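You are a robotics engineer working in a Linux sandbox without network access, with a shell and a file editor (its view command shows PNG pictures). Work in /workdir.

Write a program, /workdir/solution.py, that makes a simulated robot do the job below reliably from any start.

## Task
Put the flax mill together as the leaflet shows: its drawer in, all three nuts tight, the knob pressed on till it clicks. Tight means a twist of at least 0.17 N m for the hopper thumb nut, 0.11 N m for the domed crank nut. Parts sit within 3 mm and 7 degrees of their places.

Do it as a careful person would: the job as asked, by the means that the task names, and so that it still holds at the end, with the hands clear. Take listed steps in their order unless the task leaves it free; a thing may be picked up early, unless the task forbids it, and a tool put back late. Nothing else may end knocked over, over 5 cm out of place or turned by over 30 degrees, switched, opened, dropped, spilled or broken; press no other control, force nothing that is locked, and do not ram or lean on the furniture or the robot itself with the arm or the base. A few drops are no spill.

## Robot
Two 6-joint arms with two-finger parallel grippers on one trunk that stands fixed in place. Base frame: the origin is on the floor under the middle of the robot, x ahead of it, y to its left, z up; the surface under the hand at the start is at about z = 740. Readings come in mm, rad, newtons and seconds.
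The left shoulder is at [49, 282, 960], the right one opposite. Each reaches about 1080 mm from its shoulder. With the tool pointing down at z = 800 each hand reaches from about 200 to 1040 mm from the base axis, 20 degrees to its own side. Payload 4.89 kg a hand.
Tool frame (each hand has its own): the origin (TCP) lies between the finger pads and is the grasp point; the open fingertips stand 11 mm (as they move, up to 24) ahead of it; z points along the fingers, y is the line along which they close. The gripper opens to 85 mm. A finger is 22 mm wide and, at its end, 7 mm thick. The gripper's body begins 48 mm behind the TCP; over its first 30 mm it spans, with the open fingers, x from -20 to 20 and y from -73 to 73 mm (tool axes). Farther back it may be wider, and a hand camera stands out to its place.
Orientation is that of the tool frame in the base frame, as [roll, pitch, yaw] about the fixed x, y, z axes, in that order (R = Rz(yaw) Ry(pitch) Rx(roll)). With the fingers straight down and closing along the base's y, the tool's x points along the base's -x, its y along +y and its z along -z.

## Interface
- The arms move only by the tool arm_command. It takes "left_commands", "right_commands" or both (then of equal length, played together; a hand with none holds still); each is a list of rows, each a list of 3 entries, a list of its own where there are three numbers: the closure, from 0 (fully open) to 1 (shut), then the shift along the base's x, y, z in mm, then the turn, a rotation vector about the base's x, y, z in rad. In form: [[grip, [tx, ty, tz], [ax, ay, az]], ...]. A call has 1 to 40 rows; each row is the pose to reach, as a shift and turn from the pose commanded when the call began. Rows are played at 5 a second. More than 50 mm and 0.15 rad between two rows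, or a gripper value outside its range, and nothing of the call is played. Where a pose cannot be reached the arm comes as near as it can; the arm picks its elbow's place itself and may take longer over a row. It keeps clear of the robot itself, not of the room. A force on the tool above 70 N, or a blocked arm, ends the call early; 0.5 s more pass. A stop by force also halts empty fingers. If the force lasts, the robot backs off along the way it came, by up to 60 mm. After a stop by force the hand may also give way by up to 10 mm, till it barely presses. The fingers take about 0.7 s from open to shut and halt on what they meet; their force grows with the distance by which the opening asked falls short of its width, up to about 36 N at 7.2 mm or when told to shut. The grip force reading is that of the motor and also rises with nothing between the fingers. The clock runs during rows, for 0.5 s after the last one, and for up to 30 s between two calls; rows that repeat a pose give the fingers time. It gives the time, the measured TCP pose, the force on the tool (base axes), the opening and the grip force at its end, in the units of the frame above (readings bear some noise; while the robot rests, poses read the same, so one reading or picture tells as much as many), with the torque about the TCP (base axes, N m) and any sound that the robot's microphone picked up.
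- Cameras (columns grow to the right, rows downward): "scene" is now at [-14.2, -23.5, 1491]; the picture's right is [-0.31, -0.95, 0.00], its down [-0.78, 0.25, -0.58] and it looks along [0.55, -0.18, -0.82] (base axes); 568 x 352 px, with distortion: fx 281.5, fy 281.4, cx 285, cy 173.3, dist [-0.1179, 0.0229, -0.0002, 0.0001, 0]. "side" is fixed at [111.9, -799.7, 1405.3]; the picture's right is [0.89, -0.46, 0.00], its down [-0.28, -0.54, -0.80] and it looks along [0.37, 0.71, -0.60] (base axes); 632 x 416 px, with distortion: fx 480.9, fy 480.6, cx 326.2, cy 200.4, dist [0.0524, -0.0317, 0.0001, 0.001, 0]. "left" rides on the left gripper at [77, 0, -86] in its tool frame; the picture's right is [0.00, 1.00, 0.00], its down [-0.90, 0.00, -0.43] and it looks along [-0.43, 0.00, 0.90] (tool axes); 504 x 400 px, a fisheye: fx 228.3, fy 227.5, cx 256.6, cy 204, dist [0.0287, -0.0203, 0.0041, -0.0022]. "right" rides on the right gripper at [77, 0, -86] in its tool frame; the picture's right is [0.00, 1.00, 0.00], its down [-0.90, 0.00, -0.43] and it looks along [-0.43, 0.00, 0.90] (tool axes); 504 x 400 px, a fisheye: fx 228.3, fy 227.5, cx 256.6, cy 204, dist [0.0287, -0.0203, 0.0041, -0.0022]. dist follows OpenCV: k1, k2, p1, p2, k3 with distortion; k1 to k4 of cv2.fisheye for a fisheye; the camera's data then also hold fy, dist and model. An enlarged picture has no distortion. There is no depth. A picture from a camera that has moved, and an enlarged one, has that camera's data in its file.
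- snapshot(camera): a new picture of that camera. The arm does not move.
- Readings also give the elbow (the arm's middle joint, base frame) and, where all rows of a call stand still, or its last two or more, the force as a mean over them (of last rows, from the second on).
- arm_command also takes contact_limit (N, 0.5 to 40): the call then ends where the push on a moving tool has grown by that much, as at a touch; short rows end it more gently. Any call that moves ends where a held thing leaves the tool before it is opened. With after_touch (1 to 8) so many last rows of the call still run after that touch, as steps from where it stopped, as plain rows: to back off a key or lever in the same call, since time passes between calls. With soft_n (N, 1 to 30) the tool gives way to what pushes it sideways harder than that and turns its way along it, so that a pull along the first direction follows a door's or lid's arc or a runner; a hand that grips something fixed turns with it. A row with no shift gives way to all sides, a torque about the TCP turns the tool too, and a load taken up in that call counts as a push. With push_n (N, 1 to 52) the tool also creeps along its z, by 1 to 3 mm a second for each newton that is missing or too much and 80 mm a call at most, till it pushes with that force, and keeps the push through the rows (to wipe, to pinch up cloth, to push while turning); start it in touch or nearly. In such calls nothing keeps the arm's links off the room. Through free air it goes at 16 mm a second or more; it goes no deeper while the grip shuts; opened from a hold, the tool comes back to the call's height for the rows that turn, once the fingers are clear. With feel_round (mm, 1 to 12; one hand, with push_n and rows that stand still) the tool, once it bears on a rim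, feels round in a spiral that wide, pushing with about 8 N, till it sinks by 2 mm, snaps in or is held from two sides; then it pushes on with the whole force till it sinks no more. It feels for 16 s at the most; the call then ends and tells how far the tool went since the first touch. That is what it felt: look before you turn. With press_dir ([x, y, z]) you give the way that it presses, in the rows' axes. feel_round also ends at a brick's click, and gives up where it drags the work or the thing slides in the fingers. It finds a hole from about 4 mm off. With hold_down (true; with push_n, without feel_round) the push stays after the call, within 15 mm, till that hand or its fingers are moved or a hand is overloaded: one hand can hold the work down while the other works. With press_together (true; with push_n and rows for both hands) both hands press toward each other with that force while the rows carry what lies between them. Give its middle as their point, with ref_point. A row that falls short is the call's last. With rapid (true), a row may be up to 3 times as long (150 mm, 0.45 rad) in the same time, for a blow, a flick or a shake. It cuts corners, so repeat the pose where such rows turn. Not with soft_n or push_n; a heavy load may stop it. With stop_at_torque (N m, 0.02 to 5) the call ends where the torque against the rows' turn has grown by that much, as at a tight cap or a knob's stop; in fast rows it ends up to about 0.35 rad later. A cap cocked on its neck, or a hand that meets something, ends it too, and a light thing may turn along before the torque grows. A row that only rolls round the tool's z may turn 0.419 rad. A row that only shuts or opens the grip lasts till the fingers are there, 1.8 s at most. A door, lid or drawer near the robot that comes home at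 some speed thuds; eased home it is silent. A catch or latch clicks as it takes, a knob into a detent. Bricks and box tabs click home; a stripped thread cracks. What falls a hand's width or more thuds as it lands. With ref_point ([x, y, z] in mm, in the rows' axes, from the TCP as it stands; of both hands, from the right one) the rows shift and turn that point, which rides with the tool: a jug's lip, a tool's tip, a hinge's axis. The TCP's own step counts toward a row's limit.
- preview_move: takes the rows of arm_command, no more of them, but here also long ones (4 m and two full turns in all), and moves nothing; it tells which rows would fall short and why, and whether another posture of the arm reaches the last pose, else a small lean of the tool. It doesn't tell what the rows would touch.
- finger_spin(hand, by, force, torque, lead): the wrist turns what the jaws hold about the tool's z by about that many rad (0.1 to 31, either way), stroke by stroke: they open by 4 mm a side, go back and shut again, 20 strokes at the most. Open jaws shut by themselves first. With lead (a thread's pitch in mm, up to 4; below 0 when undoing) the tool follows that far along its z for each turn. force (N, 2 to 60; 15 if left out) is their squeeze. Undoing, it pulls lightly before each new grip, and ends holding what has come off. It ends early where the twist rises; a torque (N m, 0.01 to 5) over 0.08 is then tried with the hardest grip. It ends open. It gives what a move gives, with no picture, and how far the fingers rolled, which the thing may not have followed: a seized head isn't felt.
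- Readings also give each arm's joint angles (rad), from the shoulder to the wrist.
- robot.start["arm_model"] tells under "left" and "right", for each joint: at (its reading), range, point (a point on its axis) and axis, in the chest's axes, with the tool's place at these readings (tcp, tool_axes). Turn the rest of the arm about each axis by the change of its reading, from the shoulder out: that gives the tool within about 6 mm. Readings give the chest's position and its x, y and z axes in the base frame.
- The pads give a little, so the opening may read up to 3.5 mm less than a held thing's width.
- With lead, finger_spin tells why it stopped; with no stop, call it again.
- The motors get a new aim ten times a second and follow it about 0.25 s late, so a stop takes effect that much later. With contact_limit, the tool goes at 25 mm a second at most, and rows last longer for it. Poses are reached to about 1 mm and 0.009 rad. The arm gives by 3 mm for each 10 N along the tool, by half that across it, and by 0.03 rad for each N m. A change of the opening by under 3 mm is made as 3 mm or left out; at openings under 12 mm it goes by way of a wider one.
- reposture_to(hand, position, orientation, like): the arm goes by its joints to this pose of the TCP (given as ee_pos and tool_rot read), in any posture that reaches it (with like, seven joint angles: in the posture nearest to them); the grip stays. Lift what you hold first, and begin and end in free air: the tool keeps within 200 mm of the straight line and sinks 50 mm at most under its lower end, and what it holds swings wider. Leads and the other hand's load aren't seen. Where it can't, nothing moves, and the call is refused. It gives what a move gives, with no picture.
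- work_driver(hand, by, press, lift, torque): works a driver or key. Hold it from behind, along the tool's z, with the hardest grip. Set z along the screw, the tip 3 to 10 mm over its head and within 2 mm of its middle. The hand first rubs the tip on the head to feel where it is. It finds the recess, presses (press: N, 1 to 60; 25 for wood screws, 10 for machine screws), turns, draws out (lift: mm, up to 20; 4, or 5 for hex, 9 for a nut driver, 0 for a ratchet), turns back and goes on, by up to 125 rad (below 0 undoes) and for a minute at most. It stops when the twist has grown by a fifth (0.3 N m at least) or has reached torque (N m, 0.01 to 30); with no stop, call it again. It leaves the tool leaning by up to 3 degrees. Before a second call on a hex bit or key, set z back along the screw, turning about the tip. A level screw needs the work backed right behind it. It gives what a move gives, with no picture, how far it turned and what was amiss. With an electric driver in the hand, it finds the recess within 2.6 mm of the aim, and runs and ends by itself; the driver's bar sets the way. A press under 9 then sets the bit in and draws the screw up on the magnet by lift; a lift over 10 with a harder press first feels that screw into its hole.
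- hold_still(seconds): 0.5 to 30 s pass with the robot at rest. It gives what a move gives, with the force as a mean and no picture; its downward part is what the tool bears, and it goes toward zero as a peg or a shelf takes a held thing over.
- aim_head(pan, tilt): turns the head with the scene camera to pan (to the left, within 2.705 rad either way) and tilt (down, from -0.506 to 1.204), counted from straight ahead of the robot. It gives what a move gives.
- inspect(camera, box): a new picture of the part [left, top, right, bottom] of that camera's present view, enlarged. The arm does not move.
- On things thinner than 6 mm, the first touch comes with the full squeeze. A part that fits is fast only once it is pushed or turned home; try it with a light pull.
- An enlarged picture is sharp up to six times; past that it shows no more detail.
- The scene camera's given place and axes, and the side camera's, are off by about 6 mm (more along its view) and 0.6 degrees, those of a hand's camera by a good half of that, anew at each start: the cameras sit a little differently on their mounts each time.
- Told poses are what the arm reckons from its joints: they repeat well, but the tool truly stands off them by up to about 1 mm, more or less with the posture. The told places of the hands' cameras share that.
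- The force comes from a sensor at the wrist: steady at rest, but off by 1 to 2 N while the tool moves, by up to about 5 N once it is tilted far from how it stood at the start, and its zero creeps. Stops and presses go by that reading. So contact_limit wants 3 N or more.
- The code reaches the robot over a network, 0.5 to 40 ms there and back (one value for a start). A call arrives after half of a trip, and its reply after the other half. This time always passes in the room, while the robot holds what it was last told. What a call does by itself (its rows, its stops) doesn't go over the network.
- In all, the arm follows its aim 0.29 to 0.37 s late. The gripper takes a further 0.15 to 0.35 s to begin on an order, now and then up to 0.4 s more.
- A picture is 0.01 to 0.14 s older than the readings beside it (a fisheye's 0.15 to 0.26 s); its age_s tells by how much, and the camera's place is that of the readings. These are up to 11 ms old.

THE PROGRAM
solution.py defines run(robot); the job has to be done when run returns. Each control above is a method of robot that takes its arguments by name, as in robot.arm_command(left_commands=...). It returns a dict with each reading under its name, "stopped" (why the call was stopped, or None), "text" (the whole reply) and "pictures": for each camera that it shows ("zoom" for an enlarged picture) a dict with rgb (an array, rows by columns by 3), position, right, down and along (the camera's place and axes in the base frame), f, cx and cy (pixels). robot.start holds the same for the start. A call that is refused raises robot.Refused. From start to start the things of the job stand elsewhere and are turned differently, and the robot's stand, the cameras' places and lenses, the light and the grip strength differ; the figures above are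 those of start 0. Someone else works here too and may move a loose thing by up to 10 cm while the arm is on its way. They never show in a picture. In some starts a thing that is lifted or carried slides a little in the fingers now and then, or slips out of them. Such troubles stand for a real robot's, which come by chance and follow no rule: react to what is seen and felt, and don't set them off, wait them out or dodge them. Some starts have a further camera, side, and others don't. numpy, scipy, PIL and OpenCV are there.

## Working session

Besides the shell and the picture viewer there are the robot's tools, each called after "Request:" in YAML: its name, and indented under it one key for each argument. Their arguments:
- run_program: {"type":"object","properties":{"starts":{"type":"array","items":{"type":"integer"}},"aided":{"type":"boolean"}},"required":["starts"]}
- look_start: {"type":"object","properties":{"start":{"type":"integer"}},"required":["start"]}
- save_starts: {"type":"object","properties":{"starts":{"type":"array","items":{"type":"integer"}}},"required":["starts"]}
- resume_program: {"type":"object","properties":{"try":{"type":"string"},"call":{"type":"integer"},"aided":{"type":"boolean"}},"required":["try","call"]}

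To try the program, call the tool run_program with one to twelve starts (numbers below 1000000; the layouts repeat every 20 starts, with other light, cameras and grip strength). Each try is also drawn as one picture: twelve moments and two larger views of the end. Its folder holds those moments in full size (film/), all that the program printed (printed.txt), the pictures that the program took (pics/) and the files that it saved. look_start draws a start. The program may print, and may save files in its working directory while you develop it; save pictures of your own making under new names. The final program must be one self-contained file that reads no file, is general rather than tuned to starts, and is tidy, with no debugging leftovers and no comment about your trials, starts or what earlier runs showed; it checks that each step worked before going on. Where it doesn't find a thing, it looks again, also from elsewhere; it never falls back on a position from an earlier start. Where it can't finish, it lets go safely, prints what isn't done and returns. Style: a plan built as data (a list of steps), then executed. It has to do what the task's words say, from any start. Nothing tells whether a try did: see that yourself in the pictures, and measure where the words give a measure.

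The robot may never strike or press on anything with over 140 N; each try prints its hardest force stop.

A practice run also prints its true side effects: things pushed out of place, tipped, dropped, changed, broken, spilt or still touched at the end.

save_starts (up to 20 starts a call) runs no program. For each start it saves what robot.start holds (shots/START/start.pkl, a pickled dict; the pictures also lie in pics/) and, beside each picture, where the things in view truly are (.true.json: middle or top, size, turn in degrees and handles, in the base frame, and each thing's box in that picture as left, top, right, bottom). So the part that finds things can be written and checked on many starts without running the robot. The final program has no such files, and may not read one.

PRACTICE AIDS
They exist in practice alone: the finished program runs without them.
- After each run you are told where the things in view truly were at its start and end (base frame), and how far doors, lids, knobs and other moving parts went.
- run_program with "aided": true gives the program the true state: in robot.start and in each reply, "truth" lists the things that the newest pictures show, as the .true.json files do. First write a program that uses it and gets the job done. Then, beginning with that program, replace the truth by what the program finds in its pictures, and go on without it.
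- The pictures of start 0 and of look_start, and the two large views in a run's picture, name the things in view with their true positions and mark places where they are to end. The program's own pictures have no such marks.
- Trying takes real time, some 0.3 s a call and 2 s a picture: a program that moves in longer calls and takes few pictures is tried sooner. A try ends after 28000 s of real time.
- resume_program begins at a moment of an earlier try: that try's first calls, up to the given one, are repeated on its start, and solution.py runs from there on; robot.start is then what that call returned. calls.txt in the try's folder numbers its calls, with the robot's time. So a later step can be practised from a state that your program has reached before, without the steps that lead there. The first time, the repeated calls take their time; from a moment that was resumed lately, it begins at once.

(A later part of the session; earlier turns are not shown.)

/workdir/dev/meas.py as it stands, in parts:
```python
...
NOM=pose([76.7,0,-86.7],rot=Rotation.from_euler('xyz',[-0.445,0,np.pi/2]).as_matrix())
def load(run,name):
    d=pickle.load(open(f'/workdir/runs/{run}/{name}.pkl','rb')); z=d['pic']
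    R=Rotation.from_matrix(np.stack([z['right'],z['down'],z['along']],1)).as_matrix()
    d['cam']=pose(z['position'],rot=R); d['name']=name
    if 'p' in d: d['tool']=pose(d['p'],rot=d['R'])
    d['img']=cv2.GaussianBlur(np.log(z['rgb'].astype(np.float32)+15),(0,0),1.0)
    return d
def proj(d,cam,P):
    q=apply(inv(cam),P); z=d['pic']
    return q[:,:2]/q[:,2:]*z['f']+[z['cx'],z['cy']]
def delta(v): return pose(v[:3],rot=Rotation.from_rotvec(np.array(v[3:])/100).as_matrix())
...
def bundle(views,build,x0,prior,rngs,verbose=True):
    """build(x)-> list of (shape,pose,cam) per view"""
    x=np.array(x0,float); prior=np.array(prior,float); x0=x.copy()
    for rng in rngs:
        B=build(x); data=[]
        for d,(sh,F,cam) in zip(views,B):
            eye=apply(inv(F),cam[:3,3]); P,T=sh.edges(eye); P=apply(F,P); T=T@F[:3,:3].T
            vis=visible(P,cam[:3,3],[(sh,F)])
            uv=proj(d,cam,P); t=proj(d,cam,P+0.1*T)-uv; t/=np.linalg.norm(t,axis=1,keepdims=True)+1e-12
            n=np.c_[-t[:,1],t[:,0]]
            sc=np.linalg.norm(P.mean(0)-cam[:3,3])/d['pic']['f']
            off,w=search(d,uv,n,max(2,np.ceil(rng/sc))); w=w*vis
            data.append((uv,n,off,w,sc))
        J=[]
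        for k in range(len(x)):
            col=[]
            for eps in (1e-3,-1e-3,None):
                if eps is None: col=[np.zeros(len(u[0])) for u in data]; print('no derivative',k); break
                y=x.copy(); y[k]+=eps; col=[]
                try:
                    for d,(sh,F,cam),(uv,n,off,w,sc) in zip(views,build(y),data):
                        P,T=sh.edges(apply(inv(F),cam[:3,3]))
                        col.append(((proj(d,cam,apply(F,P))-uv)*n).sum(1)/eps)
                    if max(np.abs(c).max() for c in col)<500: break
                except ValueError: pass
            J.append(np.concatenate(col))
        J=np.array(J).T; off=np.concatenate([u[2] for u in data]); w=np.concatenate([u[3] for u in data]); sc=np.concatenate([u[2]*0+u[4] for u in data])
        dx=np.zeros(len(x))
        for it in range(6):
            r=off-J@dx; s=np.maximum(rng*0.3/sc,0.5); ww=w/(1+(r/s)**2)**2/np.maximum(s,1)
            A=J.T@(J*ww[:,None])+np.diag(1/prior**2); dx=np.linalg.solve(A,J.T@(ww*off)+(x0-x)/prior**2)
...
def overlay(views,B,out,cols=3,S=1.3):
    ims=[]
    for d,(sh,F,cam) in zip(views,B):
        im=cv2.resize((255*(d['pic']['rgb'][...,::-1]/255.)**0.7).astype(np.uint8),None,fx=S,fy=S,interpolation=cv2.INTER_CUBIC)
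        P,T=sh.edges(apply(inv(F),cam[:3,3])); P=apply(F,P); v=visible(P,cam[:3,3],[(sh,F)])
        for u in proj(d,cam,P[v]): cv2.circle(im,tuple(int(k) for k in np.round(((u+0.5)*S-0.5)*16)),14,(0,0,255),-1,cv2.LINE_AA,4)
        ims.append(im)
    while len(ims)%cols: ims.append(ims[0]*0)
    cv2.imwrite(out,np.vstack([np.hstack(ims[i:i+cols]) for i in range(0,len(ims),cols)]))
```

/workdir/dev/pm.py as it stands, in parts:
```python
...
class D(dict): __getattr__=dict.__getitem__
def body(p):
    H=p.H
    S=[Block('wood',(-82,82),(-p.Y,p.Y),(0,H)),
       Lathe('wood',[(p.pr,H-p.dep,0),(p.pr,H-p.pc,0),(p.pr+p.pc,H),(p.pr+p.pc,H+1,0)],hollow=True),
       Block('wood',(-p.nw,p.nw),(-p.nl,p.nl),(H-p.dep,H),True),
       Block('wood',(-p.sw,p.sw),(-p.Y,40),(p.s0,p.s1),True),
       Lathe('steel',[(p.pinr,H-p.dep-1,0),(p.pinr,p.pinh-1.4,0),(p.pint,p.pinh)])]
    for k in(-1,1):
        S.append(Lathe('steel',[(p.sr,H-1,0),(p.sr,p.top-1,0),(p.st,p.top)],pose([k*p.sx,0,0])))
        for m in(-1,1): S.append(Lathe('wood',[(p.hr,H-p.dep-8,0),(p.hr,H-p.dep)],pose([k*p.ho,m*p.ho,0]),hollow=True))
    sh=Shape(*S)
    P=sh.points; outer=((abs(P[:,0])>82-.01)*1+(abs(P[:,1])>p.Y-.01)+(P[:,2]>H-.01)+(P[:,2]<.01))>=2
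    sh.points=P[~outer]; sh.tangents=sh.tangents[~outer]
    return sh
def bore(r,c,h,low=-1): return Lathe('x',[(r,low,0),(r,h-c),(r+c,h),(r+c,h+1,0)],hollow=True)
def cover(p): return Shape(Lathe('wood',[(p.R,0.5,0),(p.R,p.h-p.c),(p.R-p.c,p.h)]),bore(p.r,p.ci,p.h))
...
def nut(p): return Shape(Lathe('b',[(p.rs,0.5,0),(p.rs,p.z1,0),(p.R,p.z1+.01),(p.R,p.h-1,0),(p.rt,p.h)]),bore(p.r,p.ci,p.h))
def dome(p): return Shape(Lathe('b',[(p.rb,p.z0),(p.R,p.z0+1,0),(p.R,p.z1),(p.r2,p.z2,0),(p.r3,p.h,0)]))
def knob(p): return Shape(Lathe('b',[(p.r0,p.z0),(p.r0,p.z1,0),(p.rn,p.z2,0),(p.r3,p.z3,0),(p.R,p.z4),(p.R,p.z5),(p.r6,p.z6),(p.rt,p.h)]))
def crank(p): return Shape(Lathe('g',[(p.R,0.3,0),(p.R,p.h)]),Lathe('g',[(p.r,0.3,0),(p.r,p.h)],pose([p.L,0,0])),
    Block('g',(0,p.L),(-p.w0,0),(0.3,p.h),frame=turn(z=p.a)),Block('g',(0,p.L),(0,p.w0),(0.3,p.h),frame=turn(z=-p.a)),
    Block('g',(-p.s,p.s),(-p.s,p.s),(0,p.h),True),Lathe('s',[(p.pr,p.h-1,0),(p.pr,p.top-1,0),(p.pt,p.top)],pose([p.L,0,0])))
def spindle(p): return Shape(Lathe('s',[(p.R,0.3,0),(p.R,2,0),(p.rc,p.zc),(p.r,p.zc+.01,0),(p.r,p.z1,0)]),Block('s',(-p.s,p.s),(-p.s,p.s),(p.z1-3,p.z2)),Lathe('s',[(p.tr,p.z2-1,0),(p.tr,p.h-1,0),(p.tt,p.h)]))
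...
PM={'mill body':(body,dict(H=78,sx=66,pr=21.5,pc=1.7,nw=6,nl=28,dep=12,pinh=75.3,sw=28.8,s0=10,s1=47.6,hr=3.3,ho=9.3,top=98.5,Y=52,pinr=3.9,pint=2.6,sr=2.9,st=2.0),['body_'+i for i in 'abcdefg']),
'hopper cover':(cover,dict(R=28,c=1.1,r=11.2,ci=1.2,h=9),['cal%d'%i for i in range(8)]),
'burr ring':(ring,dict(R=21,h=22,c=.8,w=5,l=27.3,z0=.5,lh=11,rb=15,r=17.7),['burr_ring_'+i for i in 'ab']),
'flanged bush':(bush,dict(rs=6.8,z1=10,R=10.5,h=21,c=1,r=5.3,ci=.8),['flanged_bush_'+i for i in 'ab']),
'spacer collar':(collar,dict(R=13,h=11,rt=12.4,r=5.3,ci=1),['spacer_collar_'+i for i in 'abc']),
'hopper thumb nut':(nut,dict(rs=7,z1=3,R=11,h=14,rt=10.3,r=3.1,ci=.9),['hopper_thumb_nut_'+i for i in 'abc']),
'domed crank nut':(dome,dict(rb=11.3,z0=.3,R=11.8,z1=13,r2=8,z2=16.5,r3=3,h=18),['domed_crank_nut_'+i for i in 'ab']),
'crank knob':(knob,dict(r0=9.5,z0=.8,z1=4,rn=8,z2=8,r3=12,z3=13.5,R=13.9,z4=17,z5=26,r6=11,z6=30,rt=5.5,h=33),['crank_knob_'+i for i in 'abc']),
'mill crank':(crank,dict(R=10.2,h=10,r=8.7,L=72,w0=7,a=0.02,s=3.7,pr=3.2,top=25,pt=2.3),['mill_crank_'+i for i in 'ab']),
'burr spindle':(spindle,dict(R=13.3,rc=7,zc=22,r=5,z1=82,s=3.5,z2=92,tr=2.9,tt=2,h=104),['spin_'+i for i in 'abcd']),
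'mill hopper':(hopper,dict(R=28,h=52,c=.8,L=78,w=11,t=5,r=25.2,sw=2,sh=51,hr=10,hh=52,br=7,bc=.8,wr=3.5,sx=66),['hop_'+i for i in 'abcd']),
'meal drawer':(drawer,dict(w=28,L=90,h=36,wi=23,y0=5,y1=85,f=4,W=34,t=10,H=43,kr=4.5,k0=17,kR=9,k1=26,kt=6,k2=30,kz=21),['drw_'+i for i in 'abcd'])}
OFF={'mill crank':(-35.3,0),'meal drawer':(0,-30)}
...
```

View /workdir/pics/o1.png

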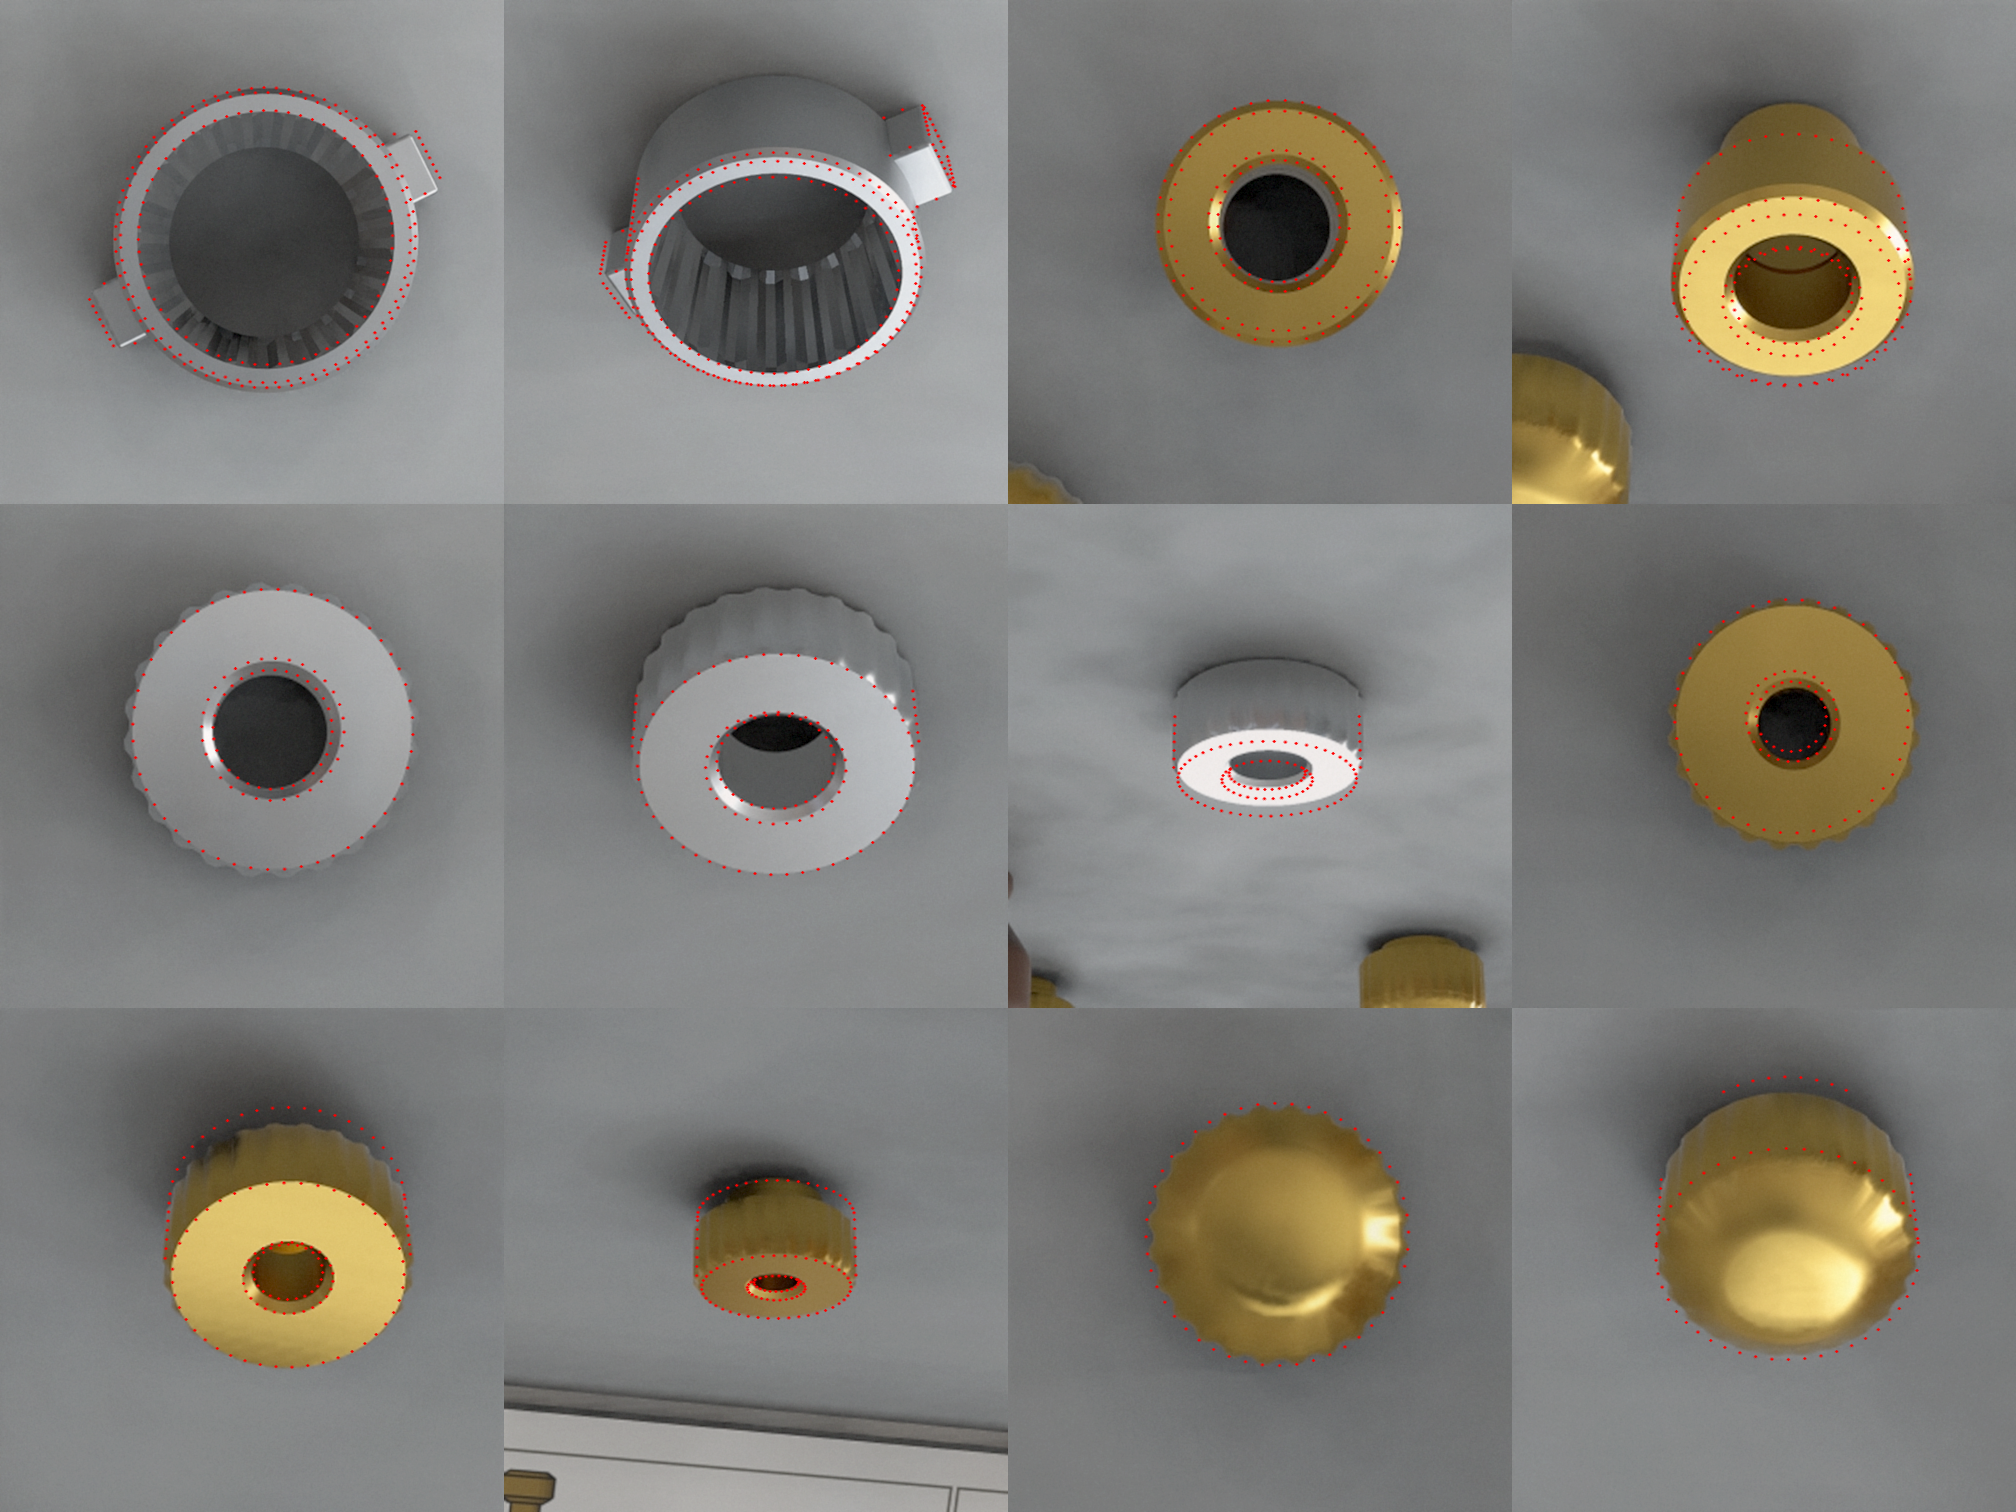

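View /workdir/pics/o.png

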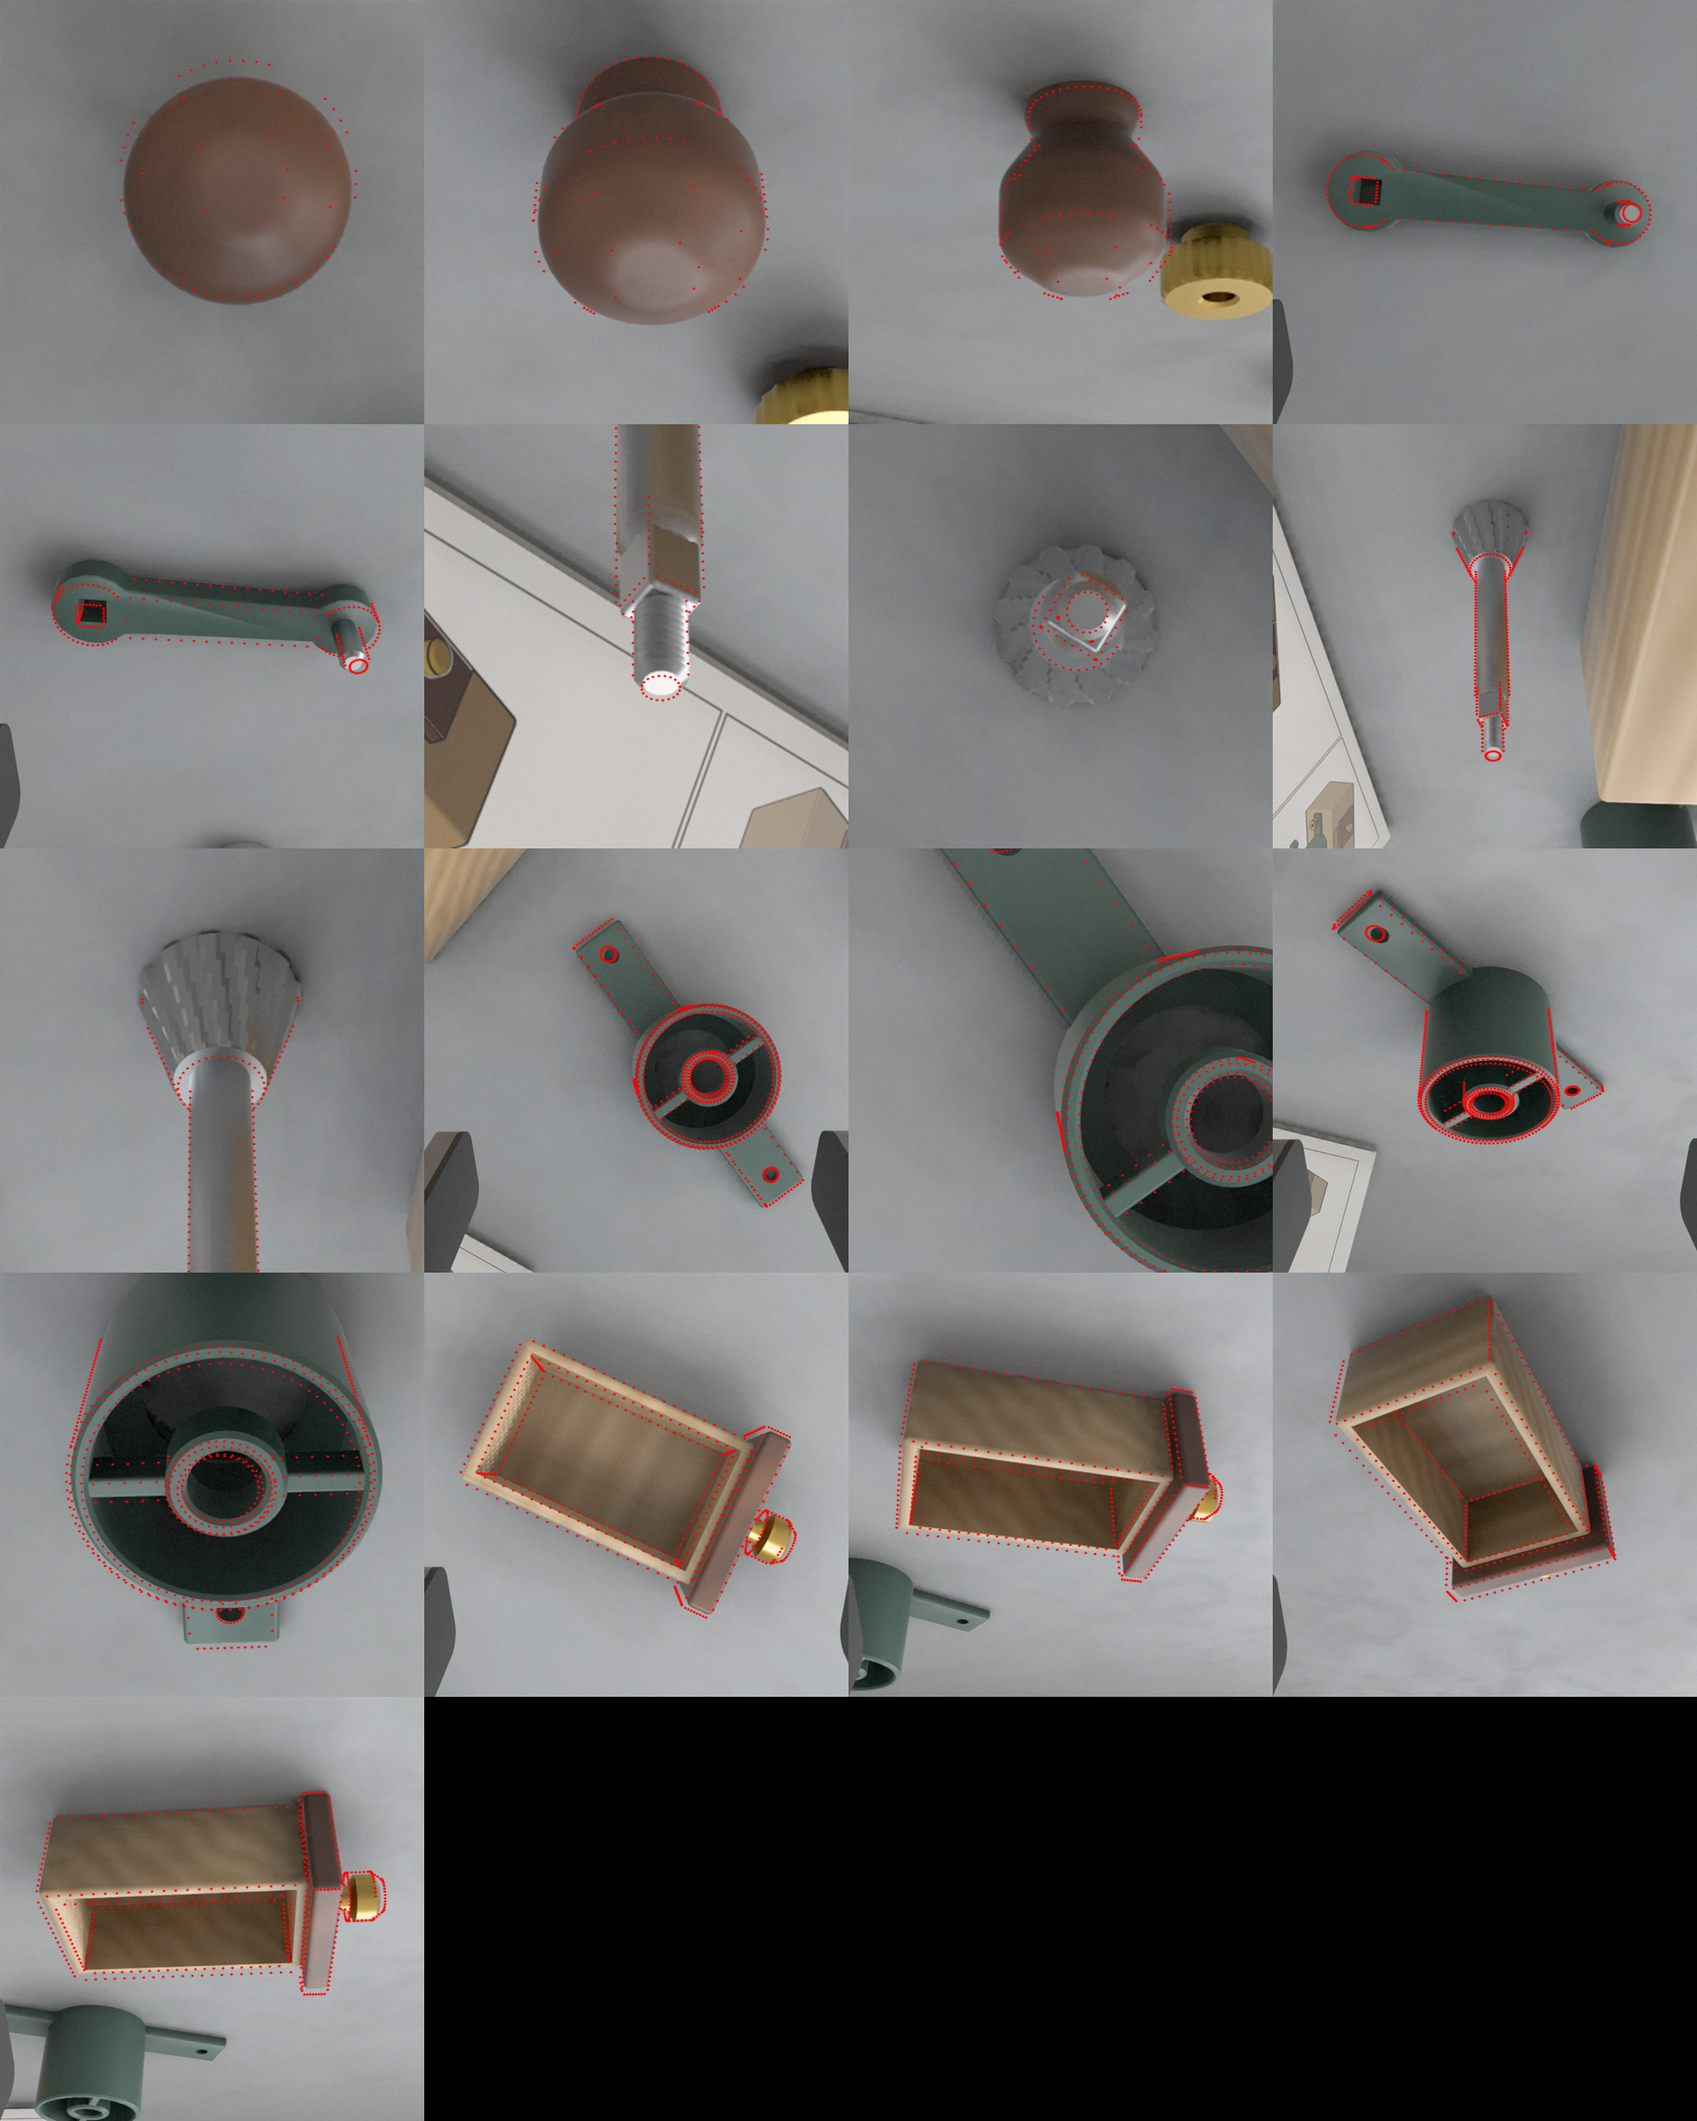

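```bash
cd /workdir/dev; cat > shapes.py <<'E'
import numpy as np
import cv2
from scipy.spatial.transform import Rotation


def pose(xyz=(0, 0, 0), yaw=0.0, rot=None):
    """A 4 x 4 pose from a place and either a turn about z or a rotation matrix."""
    out = np.eye(4)
    c, s = np.cos(yaw), np.sin(yaw)
    out[:3, :3] = [[c, -s, 0], [s, c, 0], [0, 0, 1]] if rot is None else rot
    out[:3, 3] = xyz
    return out


def turn(x=0.0, y=0.0, z=0.0):
    return pose(rot=Rotation.from_rotvec([x, y, z]).as_matrix())


def apply(frame, points):
    return np.asarray(points, float) @ frame[:3, :3].T + frame[:3, 3]


def unit(v):
    return v / (np.linalg.norm(v, axis=-1, keepdims=True) + 1e-12)


inv = np.linalg.inv


class Lathe:
    """A solid of revolution, given by its (radius, height) corners from the bottom up.

    A corner with a third entry is rounded: it shows only where it is the outline."""

    def __init__(self, colour, corners, frame=np.eye(4), hollow=False):
        self.colour, self.frame, self.back, self.hollow = colour, frame, inv(frame), hollow
        self.r, self.z = np.array([c[:2] for c in corners], float).T
        self.sharp = [len(c) == 2 for c in corners]

    def contains(self, points):
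        p = apply(self.back, points)
        return np.hypot(p[..., 0], p[..., 1]) <= np.interp(p[..., 2], self.z, self.r, -1, -1)

    def edges(self):
        """Rows of point, tangent and the normals of the two faces that meet there."""
        dr, dz = np.diff(np.r_[0, self.r, 0]), np.diff(np.r_[self.z[0], self.z, self.z[-1]])
        rows, sharp = [], []
        for k, (r, z) in enumerate(zip(self.r, self.z)):
            a = np.linspace(0, 2 * np.pi, 4 * int(4.5 + r * 0.7), endpoint=False) + 0.03
            c, s, o = np.cos(a), np.sin(a), np.ones(len(a))
            faces = [np.c_[dz[j] * c, dz[j] * s, -dr[j] * o] for j in (k, k + 1)]
            rows.append(np.stack([np.c_[r * c, r * s, z * o], np.c_[-s, c, 0 * o]] + faces, 1))
            sharp += [self.sharp[k]] * len(a)
        return np.vstack(rows), np.array(sharp)

    def outline(self, eye):
        """Rows of point and tangent where the sides turn away from an eye."""
        e = apply(self.back, eye)
        rho, phi = max(np.hypot(e[0], e[1]), 1e-6), np.arctan2(e[1], e[0])
        rows = [np.zeros((0, 2, 3))]
        for r0, z0, r1, z1 in zip(self.r, self.z, self.r[1:], self.z[1:]):
            dr, dz = r1 - r0, z1 - z0
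            c = (dz * r0 - dr * (z0 - e[2])) / (max(dz, 1e-6) * rho)
            if abs(c) < 1 and dz > 1.45 and not self.hollow:
                n = int(np.hypot(dr, dz) / 1.47) + 1
                t = (np.arange(n)[:, None] + 0.5) / n
                for a in (phi + np.arccos(c), phi - np.arccos(c)):
                    step = np.array([dr * np.cos(a), dr * np.sin(a), dz])
                    foot = np.array([r0 * np.cos(a), r0 * np.sin(a), z0])
                    rows.append(np.stack([foot + t * step, 0 * t + unit(step)], 1))
        return np.vstack(rows)


class Block:
    """A box, given by its spans along x, y and z."""

    def __init__(self, colour, x, y, z, frame=np.eye(4), hollow=False):
        self.colour, self.frame, self.back, self.hollow = colour, frame, inv(frame), hollow
        self.low, self.high = np.array([x, y, z], float).T

    def contains(self, points):
        p = apply(self.back, points)
        return np.all((p >= self.low) & (p <= self.high), axis=-1)

    def edges(self):
        rows, size, axis = [], self.high - self.low, np.eye(3)
        for k in range(3):
            n = int(np.sqrt(size[k] * 5.1)) + 1
            for a, b in ((0, 0), (0, 1), (1, 0), (1, 1)):
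                t = np.outer((np.arange(n) + 1.0) / (n + 1), axis[k]) + a * axis[k - 1] + b * axis[k - 2]
                others = axis[k], axis[k - 1] * (a - 0.5), axis[k - 2] * (b - 0.5)
                rows.append(np.stack([self.low + t * size] + [0 * t + v for v in others], 1))
        rows = np.vstack(rows)
        return rows, np.ones(len(rows), bool)

    def outline(self, eye):
        return np.zeros((0, 2, 3))


def carried(frame, rows):
    """Rows of a point and some directions, moved by a pose."""
    rows = rows @ frame[:3, :3].T
    rows[:, 0] += frame[:3, 3]
    return rows


class Shape:
    """Solids added to, or hollowed out of, each other in the order given."""

    def __init__(self, *solids):
        self.solids = solids
        edges = [s.edges() for s in solids]
        rows = np.vstack([carried(s.frame, e[0]) for s, e in zip(solids, edges)])
        sharp = np.concatenate([e[1] for e in edges])
        u = unit(np.cross(rows[:, 1], [0.31, 0.47, 0.83]))
        a = np.arange(16)[:, None, None] * np.pi / 8
        around = self.contains(rows[:, 0] + 0.15 * (np.cos(a) * u + np.sin(a) * np.cross(rows[:, 1], u))).sum(0)
        real = (around > 0) & (around < 16) & (~sharp | (np.abs(around - 8) > 1))
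        self.allrows, self.real, self.allsharp = rows, real, sharp
        self.rows, self.sharp = rows[real], sharp[real]

    def contains(self, points):
        inside = np.zeros(points.shape[:-1], bool)
        for s in self.solids:
            inside = inside & ~s.contains(points) if s.hollow else inside | s.contains(points)
        return inside

    def edges(self, eye):
        """Rows of point and tangent of the edges that would show to an eye, hidden or not."""
        facing = np.einsum('nk,nfk->nf', eye - self.rows[:, 0], self.rows[:, 2:]) > 0
        shown = self.sharp | (facing[:, 0] != facing[:, 1])
        return np.vstack([self.rows[shown, :2]] + [carried(s.frame, s.outline(eye)) for s in self.solids])


RAY = np.r_[0.9, 1.6, np.arange(2.5, 12, 1.5), np.arange(12, 40, 2.5), np.arange(40, 130, 4.0)]


def visible(points, eye, things):
    """Which of the points an eye sees past the (shape, pose) pairs."""
    probes = points[:, None] + (0.03 * unit(eye - points)[:, None] * 0 + RAY[:, None] * unit(eye - points)[:, None])
    seen = np.ones(len(points), bool)
    for shape, frame in things:
        seen[seen] = ~shape.contains(apply(inv(frame), probes[seen])).any(1)
    return seen
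E
python3 - <<'E'
s=open('meas.py').read()
s=s.replace("eye=apply(inv(F),cam[:3,3]); P,T=sh.edges(eye); P=apply(F,P); T=T@F[:3,:3].T\n            vis=visible(P,cam[:3,3],[(sh,F)])","P,T,vis=alledges(sh,F,cam)\n            vis[vis]=visible(P[vis],cam[:3,3],[(sh,F)])")
s=s.replace("""P,T=sh.edges(apply(inv(F),cam[:3,3]))
                        col.append(((proj(d,cam,apply(F,P))-uv)*n).sum(1)/eps)""","""P,T,_=alledges(sh,F,cam)
                        col.append(((proj(d,cam,P)-uv)*n).sum(1)/eps)""")
s=s.replace("P,T=sh.edges(apply(inv(F),cam[:3,3])); P=apply(F,P); v=visible(P,cam[:3,3],[(sh,F)])","P,T,v=alledges(sh,F,cam); v&=visible(P,cam[:3,3],[(sh,F)])")
s+='''
def alledges(sh,F,cam):
    eye=apply(inv(F),cam[:3,3]); rows=sh.allrows
    facing=np.einsum('nk,nfk->nf',eye-rows[:,0],rows[:,2:])>0
    m=sh.real&(sh.allsharp|(facing[:,0]!=facing[:,1]))
    R=carried(F,np.vstack([rows[:,:2]]+[carried(s.frame,s.outline(eye)) for s in sh.solids]))
    return R[:,0],R[:,1],np.r_[m,np.ones(len(R)-len(m),bool)]
def responses(d,blur):
    im=cv2.GaussianBlur(d['img'],(0,0),blur)
    gx,gy=cv2.Sobel(im,-1,1,0)/8,cv2.Sobel(im,-1,0,1)/8
    xx,xy,yy=(gx*gx).sum(2),(gx*gy).sum(2),(gy*gy).sum(2)
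    a=np.arange(12)*np.pi/12
    g=np.sqrt(np.maximum([xx*np.cos(t)**2+2*xy*np.cos(t)*np.sin(t)+yy*np.sin(t)**2 for t in a],0)).astype(np.float32)
    top=cv2.dilate(np.sqrt(xx+yy),np.ones((5,5)))+0.02
    return np.maximum(g-np.roll(g,6,0),0)/top
def coarse(d,sh,F,cam,reach):
    P,T,vis=alledges(sh,F,cam); vis&=visible(P,cam[:3,3],[(sh,F)]); P,T=P[vis],T[vis]
    uv=proj(d,cam,P); t=proj(d,cam,P+0.1*T)-uv; o=np.round(np.arctan2(t[:,0],-t[:,1])*12/np.pi).astype(int)%12
    sc=np.linalg.norm(P.mean(0)-cam[:3,3])/d['pic']['f']; w=int(reach/sc)
    R=np.pad(responses(d,1.0),((0,0),(w,w),(w,w))); S=np.zeros((2*w+1,2*w+1))
    for (u,v),k in zip(np.round(uv).astype(int),o):
        if 0<=u<504 and 0<=v<504: S+=R[k,v:v+2*w+1,u:u+2*w+1]
    j,i=np.unravel_index(S.argmax(),S.shape)
    return -(i-w)*sc,-(j-w)*sc,S.max()/len(uv)
'''
open('meas.py','w').write(s)
s=open('pm.py').read()
s=s.replace("H),True)","H),hollow=True)").replace("p.s1),True)","p.s1),hollow=True)").replace("p.h),True)","p.h),hollow=True)")
s=s.replace("P=sh.points; outer","P=sh.allrows[:,0]; outer").replace("sh.points=P[~outer]; sh.tangents=sh.tangents[~outer]","sh.real&=~outer")
s=s.replace("def bore(r,c,h,low=-1): return Lathe('x',[(r,low,0),","def bore(r,c,h,low=-1): return Lathe('x',[(r,low,0),")
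s=s.replace("(p.R,p.z4),(p.R,p.z5),(p.r6,p.z6),(p.rt,p.h)","(p.R,p.z4,0),(p.R,p.z5,0),(p.r6,p.z6,0),(p.rt,p.h,0)").replace("(p.r0,p.z0),","(p.r0,p.z0,0),").replace("(p.rb,p.z0),(p.R,p.z0+1,0),(p.R,p.z1),","(p.rb,0.3,0),(p.rb,p.z0,0),(p.R,p.z0+.3,0),(p.R,p.z1,0),")
s=s.replace("dict(rb=11.3,z0=.3,R=11.8,z1=13,","dict(rb=8,z0=2,R=11.7,z1=12.5,").replace("dict(rs=7,z1=3,R=11,","dict(rs=7,z1=4.5,R=10.8,")
s=s.replace("R=13.9,z4=17,z5=26,r6=11,z6=30,rt=5.5,h=33","R=13.8,z4=18,z5=26,r6=10.5,z6=30.5,rt=5.5,h=32.6").replace("rn=8,z2=8,r3=12,z3=13.5","rn=7.5,z2=8,r3=10.5,z3=13")
s=s.replace("dict(R=10.2,h=10,","dict(R=10.2,h=8.5,").replace("z1=82,s=3.5,z2=92","z1=84,s=3.5,z2=92.5").replace("rc=7,zc=22","rc=7,zc=21").replace("w=11,t=5,r=25.2","w=12,t=5,r=25.2").replace("hr=10,hh=52,br=7","hr=11,hh=52,br=7.3")
s=s.replace("dict(w=28,L=90,h=36,wi=23,y0=5,y1=85,f=4,W=34,t=10,H=43,kr=4.5,k0=17,kR=9,k1=26,kt=6,k2=30,kz=21)","dict(w=27.3,L=90,h=35,wi=23,y0=5,y1=85,f=4,W=33,t=10,H=42,kr=4.5,k0=18,kR=8.5,k1=26,kt=6,k2=29,kz=21)")
open('pm.py','w').write(s)
E
cat > m4.py <<'E'
from pm import *
V=[load('004_start3','cal%d'%i) for i in range(8)]
p0=PM['hopper cover'][1]; keys=list(p0); f=lru_cache(50)(lambda t:cover(D(zip(keys,t))))
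M=[-1.05,2.1,-2.2,.25,-0.18,0.4]
F0=pose([388,-146.5,740])
for mode in('tool','cam'):
    base=[d['tool']@NOM if mode=='tool' else d['cam'] for d in V]
    sh=[coarse(d,f(tuple(p0.values())),F0,b@delta(M),4) for d,b in zip(V,base)]
    def build(x): return [(f(tuple(x[:5])),F0,b@delta(M)@pose(x[5+3*i:8+3*i])) for i,b in enumerate(base)]
    x=list(p0.values())+[v for s in sh for v in (s[0],s[1],0)]
    x,s=bundle(V,build,x,[1e-4,.3,.3,.3,1e-4]+[3]*24,[.8,.6,.5,.4,.3,.3],mode=='tool')
    print(x[:5]); 
    C=np.array([apply(inv(B[2]),[388,-146.5,749]) for B in build(x)])
    from scipy.optimize import least_squares
    def res(y): return np.r_[(np.array([apply(b@delta(y[:6]),c*y[9]) for b,c in zip(base,C)])-y[6:9]).ravel(),y[:3]/30,y[3:6]/5]
    r=least_squares(res,[0]*6+[388,-146.5,749,1]); print(mode,r.x); print(r.fun[:24].reshape(-1,3))
E
python3 m4.py
```

```text
cal0 rms px 0.17 inl 172 mm/px 0.161
cal1 rms px 0.18 inl 172 mm/px 0.160
cal2 rms px 0.21 inl 167 mm/px 0.160
cal3 rms px 0.19 inl 169 mm/px 0.159
cal4 rms px 0.18 inl 170 mm/px 0.157
cal5 rms px 0.21 inl 159 mm/px 0.161
cal6 rms px 0.20 inl 163 mm/px 0.157
cal7 rms px 0.38 inl 39 mm/px 0.175
[28.     1.175 11.217  1.194  9.   ]
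tool [  -1.622    4.408   -1.723    0.553   -0.264    0.575  388.359 -146.518  751.335    0.997]
[[-0.416 -0.1    0.484]
 [ 0.     0.14  -0.16 ]
 [ 0.261 -0.1    0.454]
 [-0.011 -0.001  0.977]
 [-0.247  0.02   0.637]
 [-0.131 -0.066 -1.86 ]
 [ 0.254 -0.113  0.123]
 [ 0.29   0.219 -0.654]]
[28.     1.177 11.218  1.191  9.   ]
cam [  -1.414    3.758   -2.137    0.393   -0.522    1.194  388.955 -145.869  750.415    1.003]
[[-0.274  0.07   0.401]
 [-0.114 -0.125 -0.13 ]
 [ 0.462  0.036  0.628]
 [-0.195 -0.051  0.575]
 [-0.245  0.051  0.554]
 [-0.347 -0.253 -1.457]
 [ 0.451  0.023 -0.051]
 [ 0.262  0.25  -0.519]]
```

```bash
cd /workdir/dev; cat > m4.py <<'E'
from pm import *
from scipy.optimize import least_squares
V=[load('004_start3','cal%d'%i) for i in range(8)]
p0=PM['hopper cover'][1]; keys=list(p0); f=lru_cache(50)(lambda t:cover(D(zip(keys,t))))
M=[-1.05,2.1,-2.2,.25,-0.18,0.4]
F0=pose([388,-146.5,740]); dims=(28,1.2,11.2,1.2,9)
base=[d['tool']@NOM for d in V]
x=list(dims)
for d,b in zip(V,base):
    c=[(coarse(d,f(dims),F0,b@delta(M)@pose([0,0,z]),4),z) for z in np.arange(-4,4.1,0.5)]
    print(d['name'],np.array([k[0][2] for k in c]).round(2))
    s,z=max(c,key=lambda k:k[0][2]); x+=[s[0],s[1],z]
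def build(x): return [(f(tuple(x[:5])),F0,b@delta(M)@pose(x[5+3*i:8+3*i])) for i,b in enumerate(base)]
for it in range(2):
    x,s=bundle(V,build,x,[1e-4,.3,.3,.3,1e-4]+[10]*24,[.5,.4,.3,.3],it==1)
print(x[:5],x[5:].reshape(-1,3),s[5:].reshape(-1,3))
C=np.array([apply(inv(B[2]),[388,-146.5,749]) for B in build(x)])
overlay(V,build(x),'/workdir/pics/o.png',4,1)
for mode in('tool','cam'):
    base=[d['tool']@NOM if mode=='tool' else d['cam'] for d in V]
    def res(y): return np.r_[(np.array([apply(b@delta(y[:6]),c*y[9]) for b,c in zip(base,C)])-y[6:9]).ravel(),y[:3]/30,y[3:6]/5]
    r=least_squares(res,[0]*6+[388,-146.5,749,1]); print(mode,r.x); print(r.fun[:24].reshape(-1,3))
E
python3 m4.py
```

```text
cal0 [0.36 0.36 0.36 0.37 0.36 0.36 0.37 0.39 0.41 0.47 0.53 0.58 0.61 0.62 0.61 0.58 0.54]
cal1 [0.37 0.36 0.35 0.35 0.36 0.37 0.38 0.41 0.48 0.53 0.57 0.59 0.59 0.58 0.55 0.52 0.47]
cal2 [0.36 0.36 0.36 0.37 0.37 0.39 0.39 0.39 0.41 0.44 0.49 0.55 0.59 0.62 0.62 0.6  0.57]
cal3 [0.4  0.4  0.38 0.37 0.37 0.38 0.39 0.4  0.41 0.44 0.49 0.54 0.59 0.63 0.64 0.63 0.59]
cal4 [0.39 0.38 0.37 0.36 0.37 0.38 0.39 0.41 0.43 0.48 0.53 0.59 0.63 0.64 0.63 0.6  0.55]
cal5 [0.37 0.36 0.35 0.36 0.38 0.4  0.44 0.49 0.57 0.6  0.61 0.59 0.54 0.47 0.43 0.41 0.39]
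cal6 [0.38 0.38 0.37 0.36 0.36 0.37 0.4  0.42 0.43 0.47 0.53 0.59 0.63 0.65 0.63 0.58 0.52]
cal7 [0.35 0.36 0.35 0.36 0.36 0.36 0.36 0.36 0.37 0.37 0.38 0.39 0.39 0.4  0.42 0.44 0.48]
cal0 rms px 0.17 inl 173 mm/px 0.161
cal1 rms px 0.18 inl 173 mm/px 0.160
cal2 rms px 0.21 inl 167 mm/px 0.160
cal3 rms px 0.18 inl 171 mm/px 0.159
cal4 rms px 0.18 inl 170 mm/px 0.157
cal5 rms px 0.20 inl 161 mm/px 0.161
cal6 rms px 0.20 inl 161 mm/px 0.157
cal7 rms px 0.21 inl 149 mm/px 0.172
[28.     1.175 11.217  1.192  9.   ] [[-0.613  0.571  2.395]
 [-0.451  0.571  1.67 ]
 [-0.391  1.011  2.551]
 [-0.833  0.62   2.923]
 [-0.748  0.571  2.531]
 [-0.871  1.799  0.553]
 [-1.041  1.235  2.36 ]
 [-0.143  0.308  7.334]] [[0.017 0.018 0.114]
 [0.018 0.017 0.115]
 [0.017 0.018 0.116]
 [0.017 0.019 0.112]
 [0.017 0.019 0.111]
 [0.018 0.018 0.09 ]
 [0.017 0.018 0.103]
 [0.02  0.02  0.211]]
tool [  -2.683    0.894   -2.971    0.328    0.217    0.169  388.389 -146.441  744.112    1.039]
[[-0.196 -0.176 -0.071]
 [ 0.036  0.308 -0.726]
 [ 0.116  0.018 -0.109]
 [-0.037 -0.017  0.365]
 [-0.247 -0.019  0.089]
 [-0.005  0.026 -0.134]
 [ 0.355 -0.149  0.538]
 [-0.022  0.008  0.049]]
cam [  -2.498    0.703   -3.488    0.252   -0.019    0.744  388.992 -145.781  743.93     1.043]
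[[-0.061 -0.006 -0.167]
 [-0.089  0.026 -0.697]
 [ 0.299  0.153  0.036]
 [-0.203 -0.07   0.031]
 [-0.229  0.012  0.067]
 [-0.246 -0.163  0.175]
 [ 0.553 -0.     0.389]
 [-0.024  0.048  0.167]]
```

```bash
cd /workdir/dev; cat > m5.py <<'E'
from pm import *
V=[load('004_start3','body_'+i) for i in 'ab']
p0=dict(PM['mill body'][1]); sh=body(D(p0))
F0=pose([583.5,-64.8,740],np.radians(-97.6))
M=[-1.05,2.1,-2.2,.25,-0.18,0.4]
for d in V:
    b=d['tool']@NOM@delta(M)
    def build(x): return [(sh,F0,b@delta([x[0],x[1],x[2],0,0,x[3]]))]
    x,s=bundle([d],build,[0,0,0,0],[10,10,10,3],[1.5,1,.8,.5,.4,.3,.3])
    print(x,s,apply(inv(build(x)[0][2]),[583.5,-64.8,818]),d['p'],d['pic']['f'])
d=V[0]
im=d['pic']['rgb'].astype(float); wood=(im[...,0]-im[...,2]>30).astype(np.uint8)
c=max(cv2.findContours(wood,cv2.RETR_EXTERNAL,cv2.CHAIN_APPROX_NONE)[0],key=cv2.contourArea); r=cv2.minAreaRect(c); print(r, np.array(r[1])*250/d['pic']['f'])
E
python3 m5.py
```

```text
body_a rms px 0.25 inl 152 mm/px 0.462
[0.076 0.174 2.665 0.068] [0.056 0.053 0.668 0.113] [  2.957  -3.602 249.073] [616.8 -65.9 956.4] 577.3
body_b rms px 0.23 inl 141 mm/px 0.165
[-0.08  -0.121  1.547  0.095] [0.019 0.02  0.158 0.129] [  2.456  -3.158 151.83 ] [617.2 -65.8 857.7] 1025.3
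((259.2374267578125, 243.5442657470703), (369.54229736328125, 234.313720703125), 7.3190202713012695) [160.03 101.47]
```

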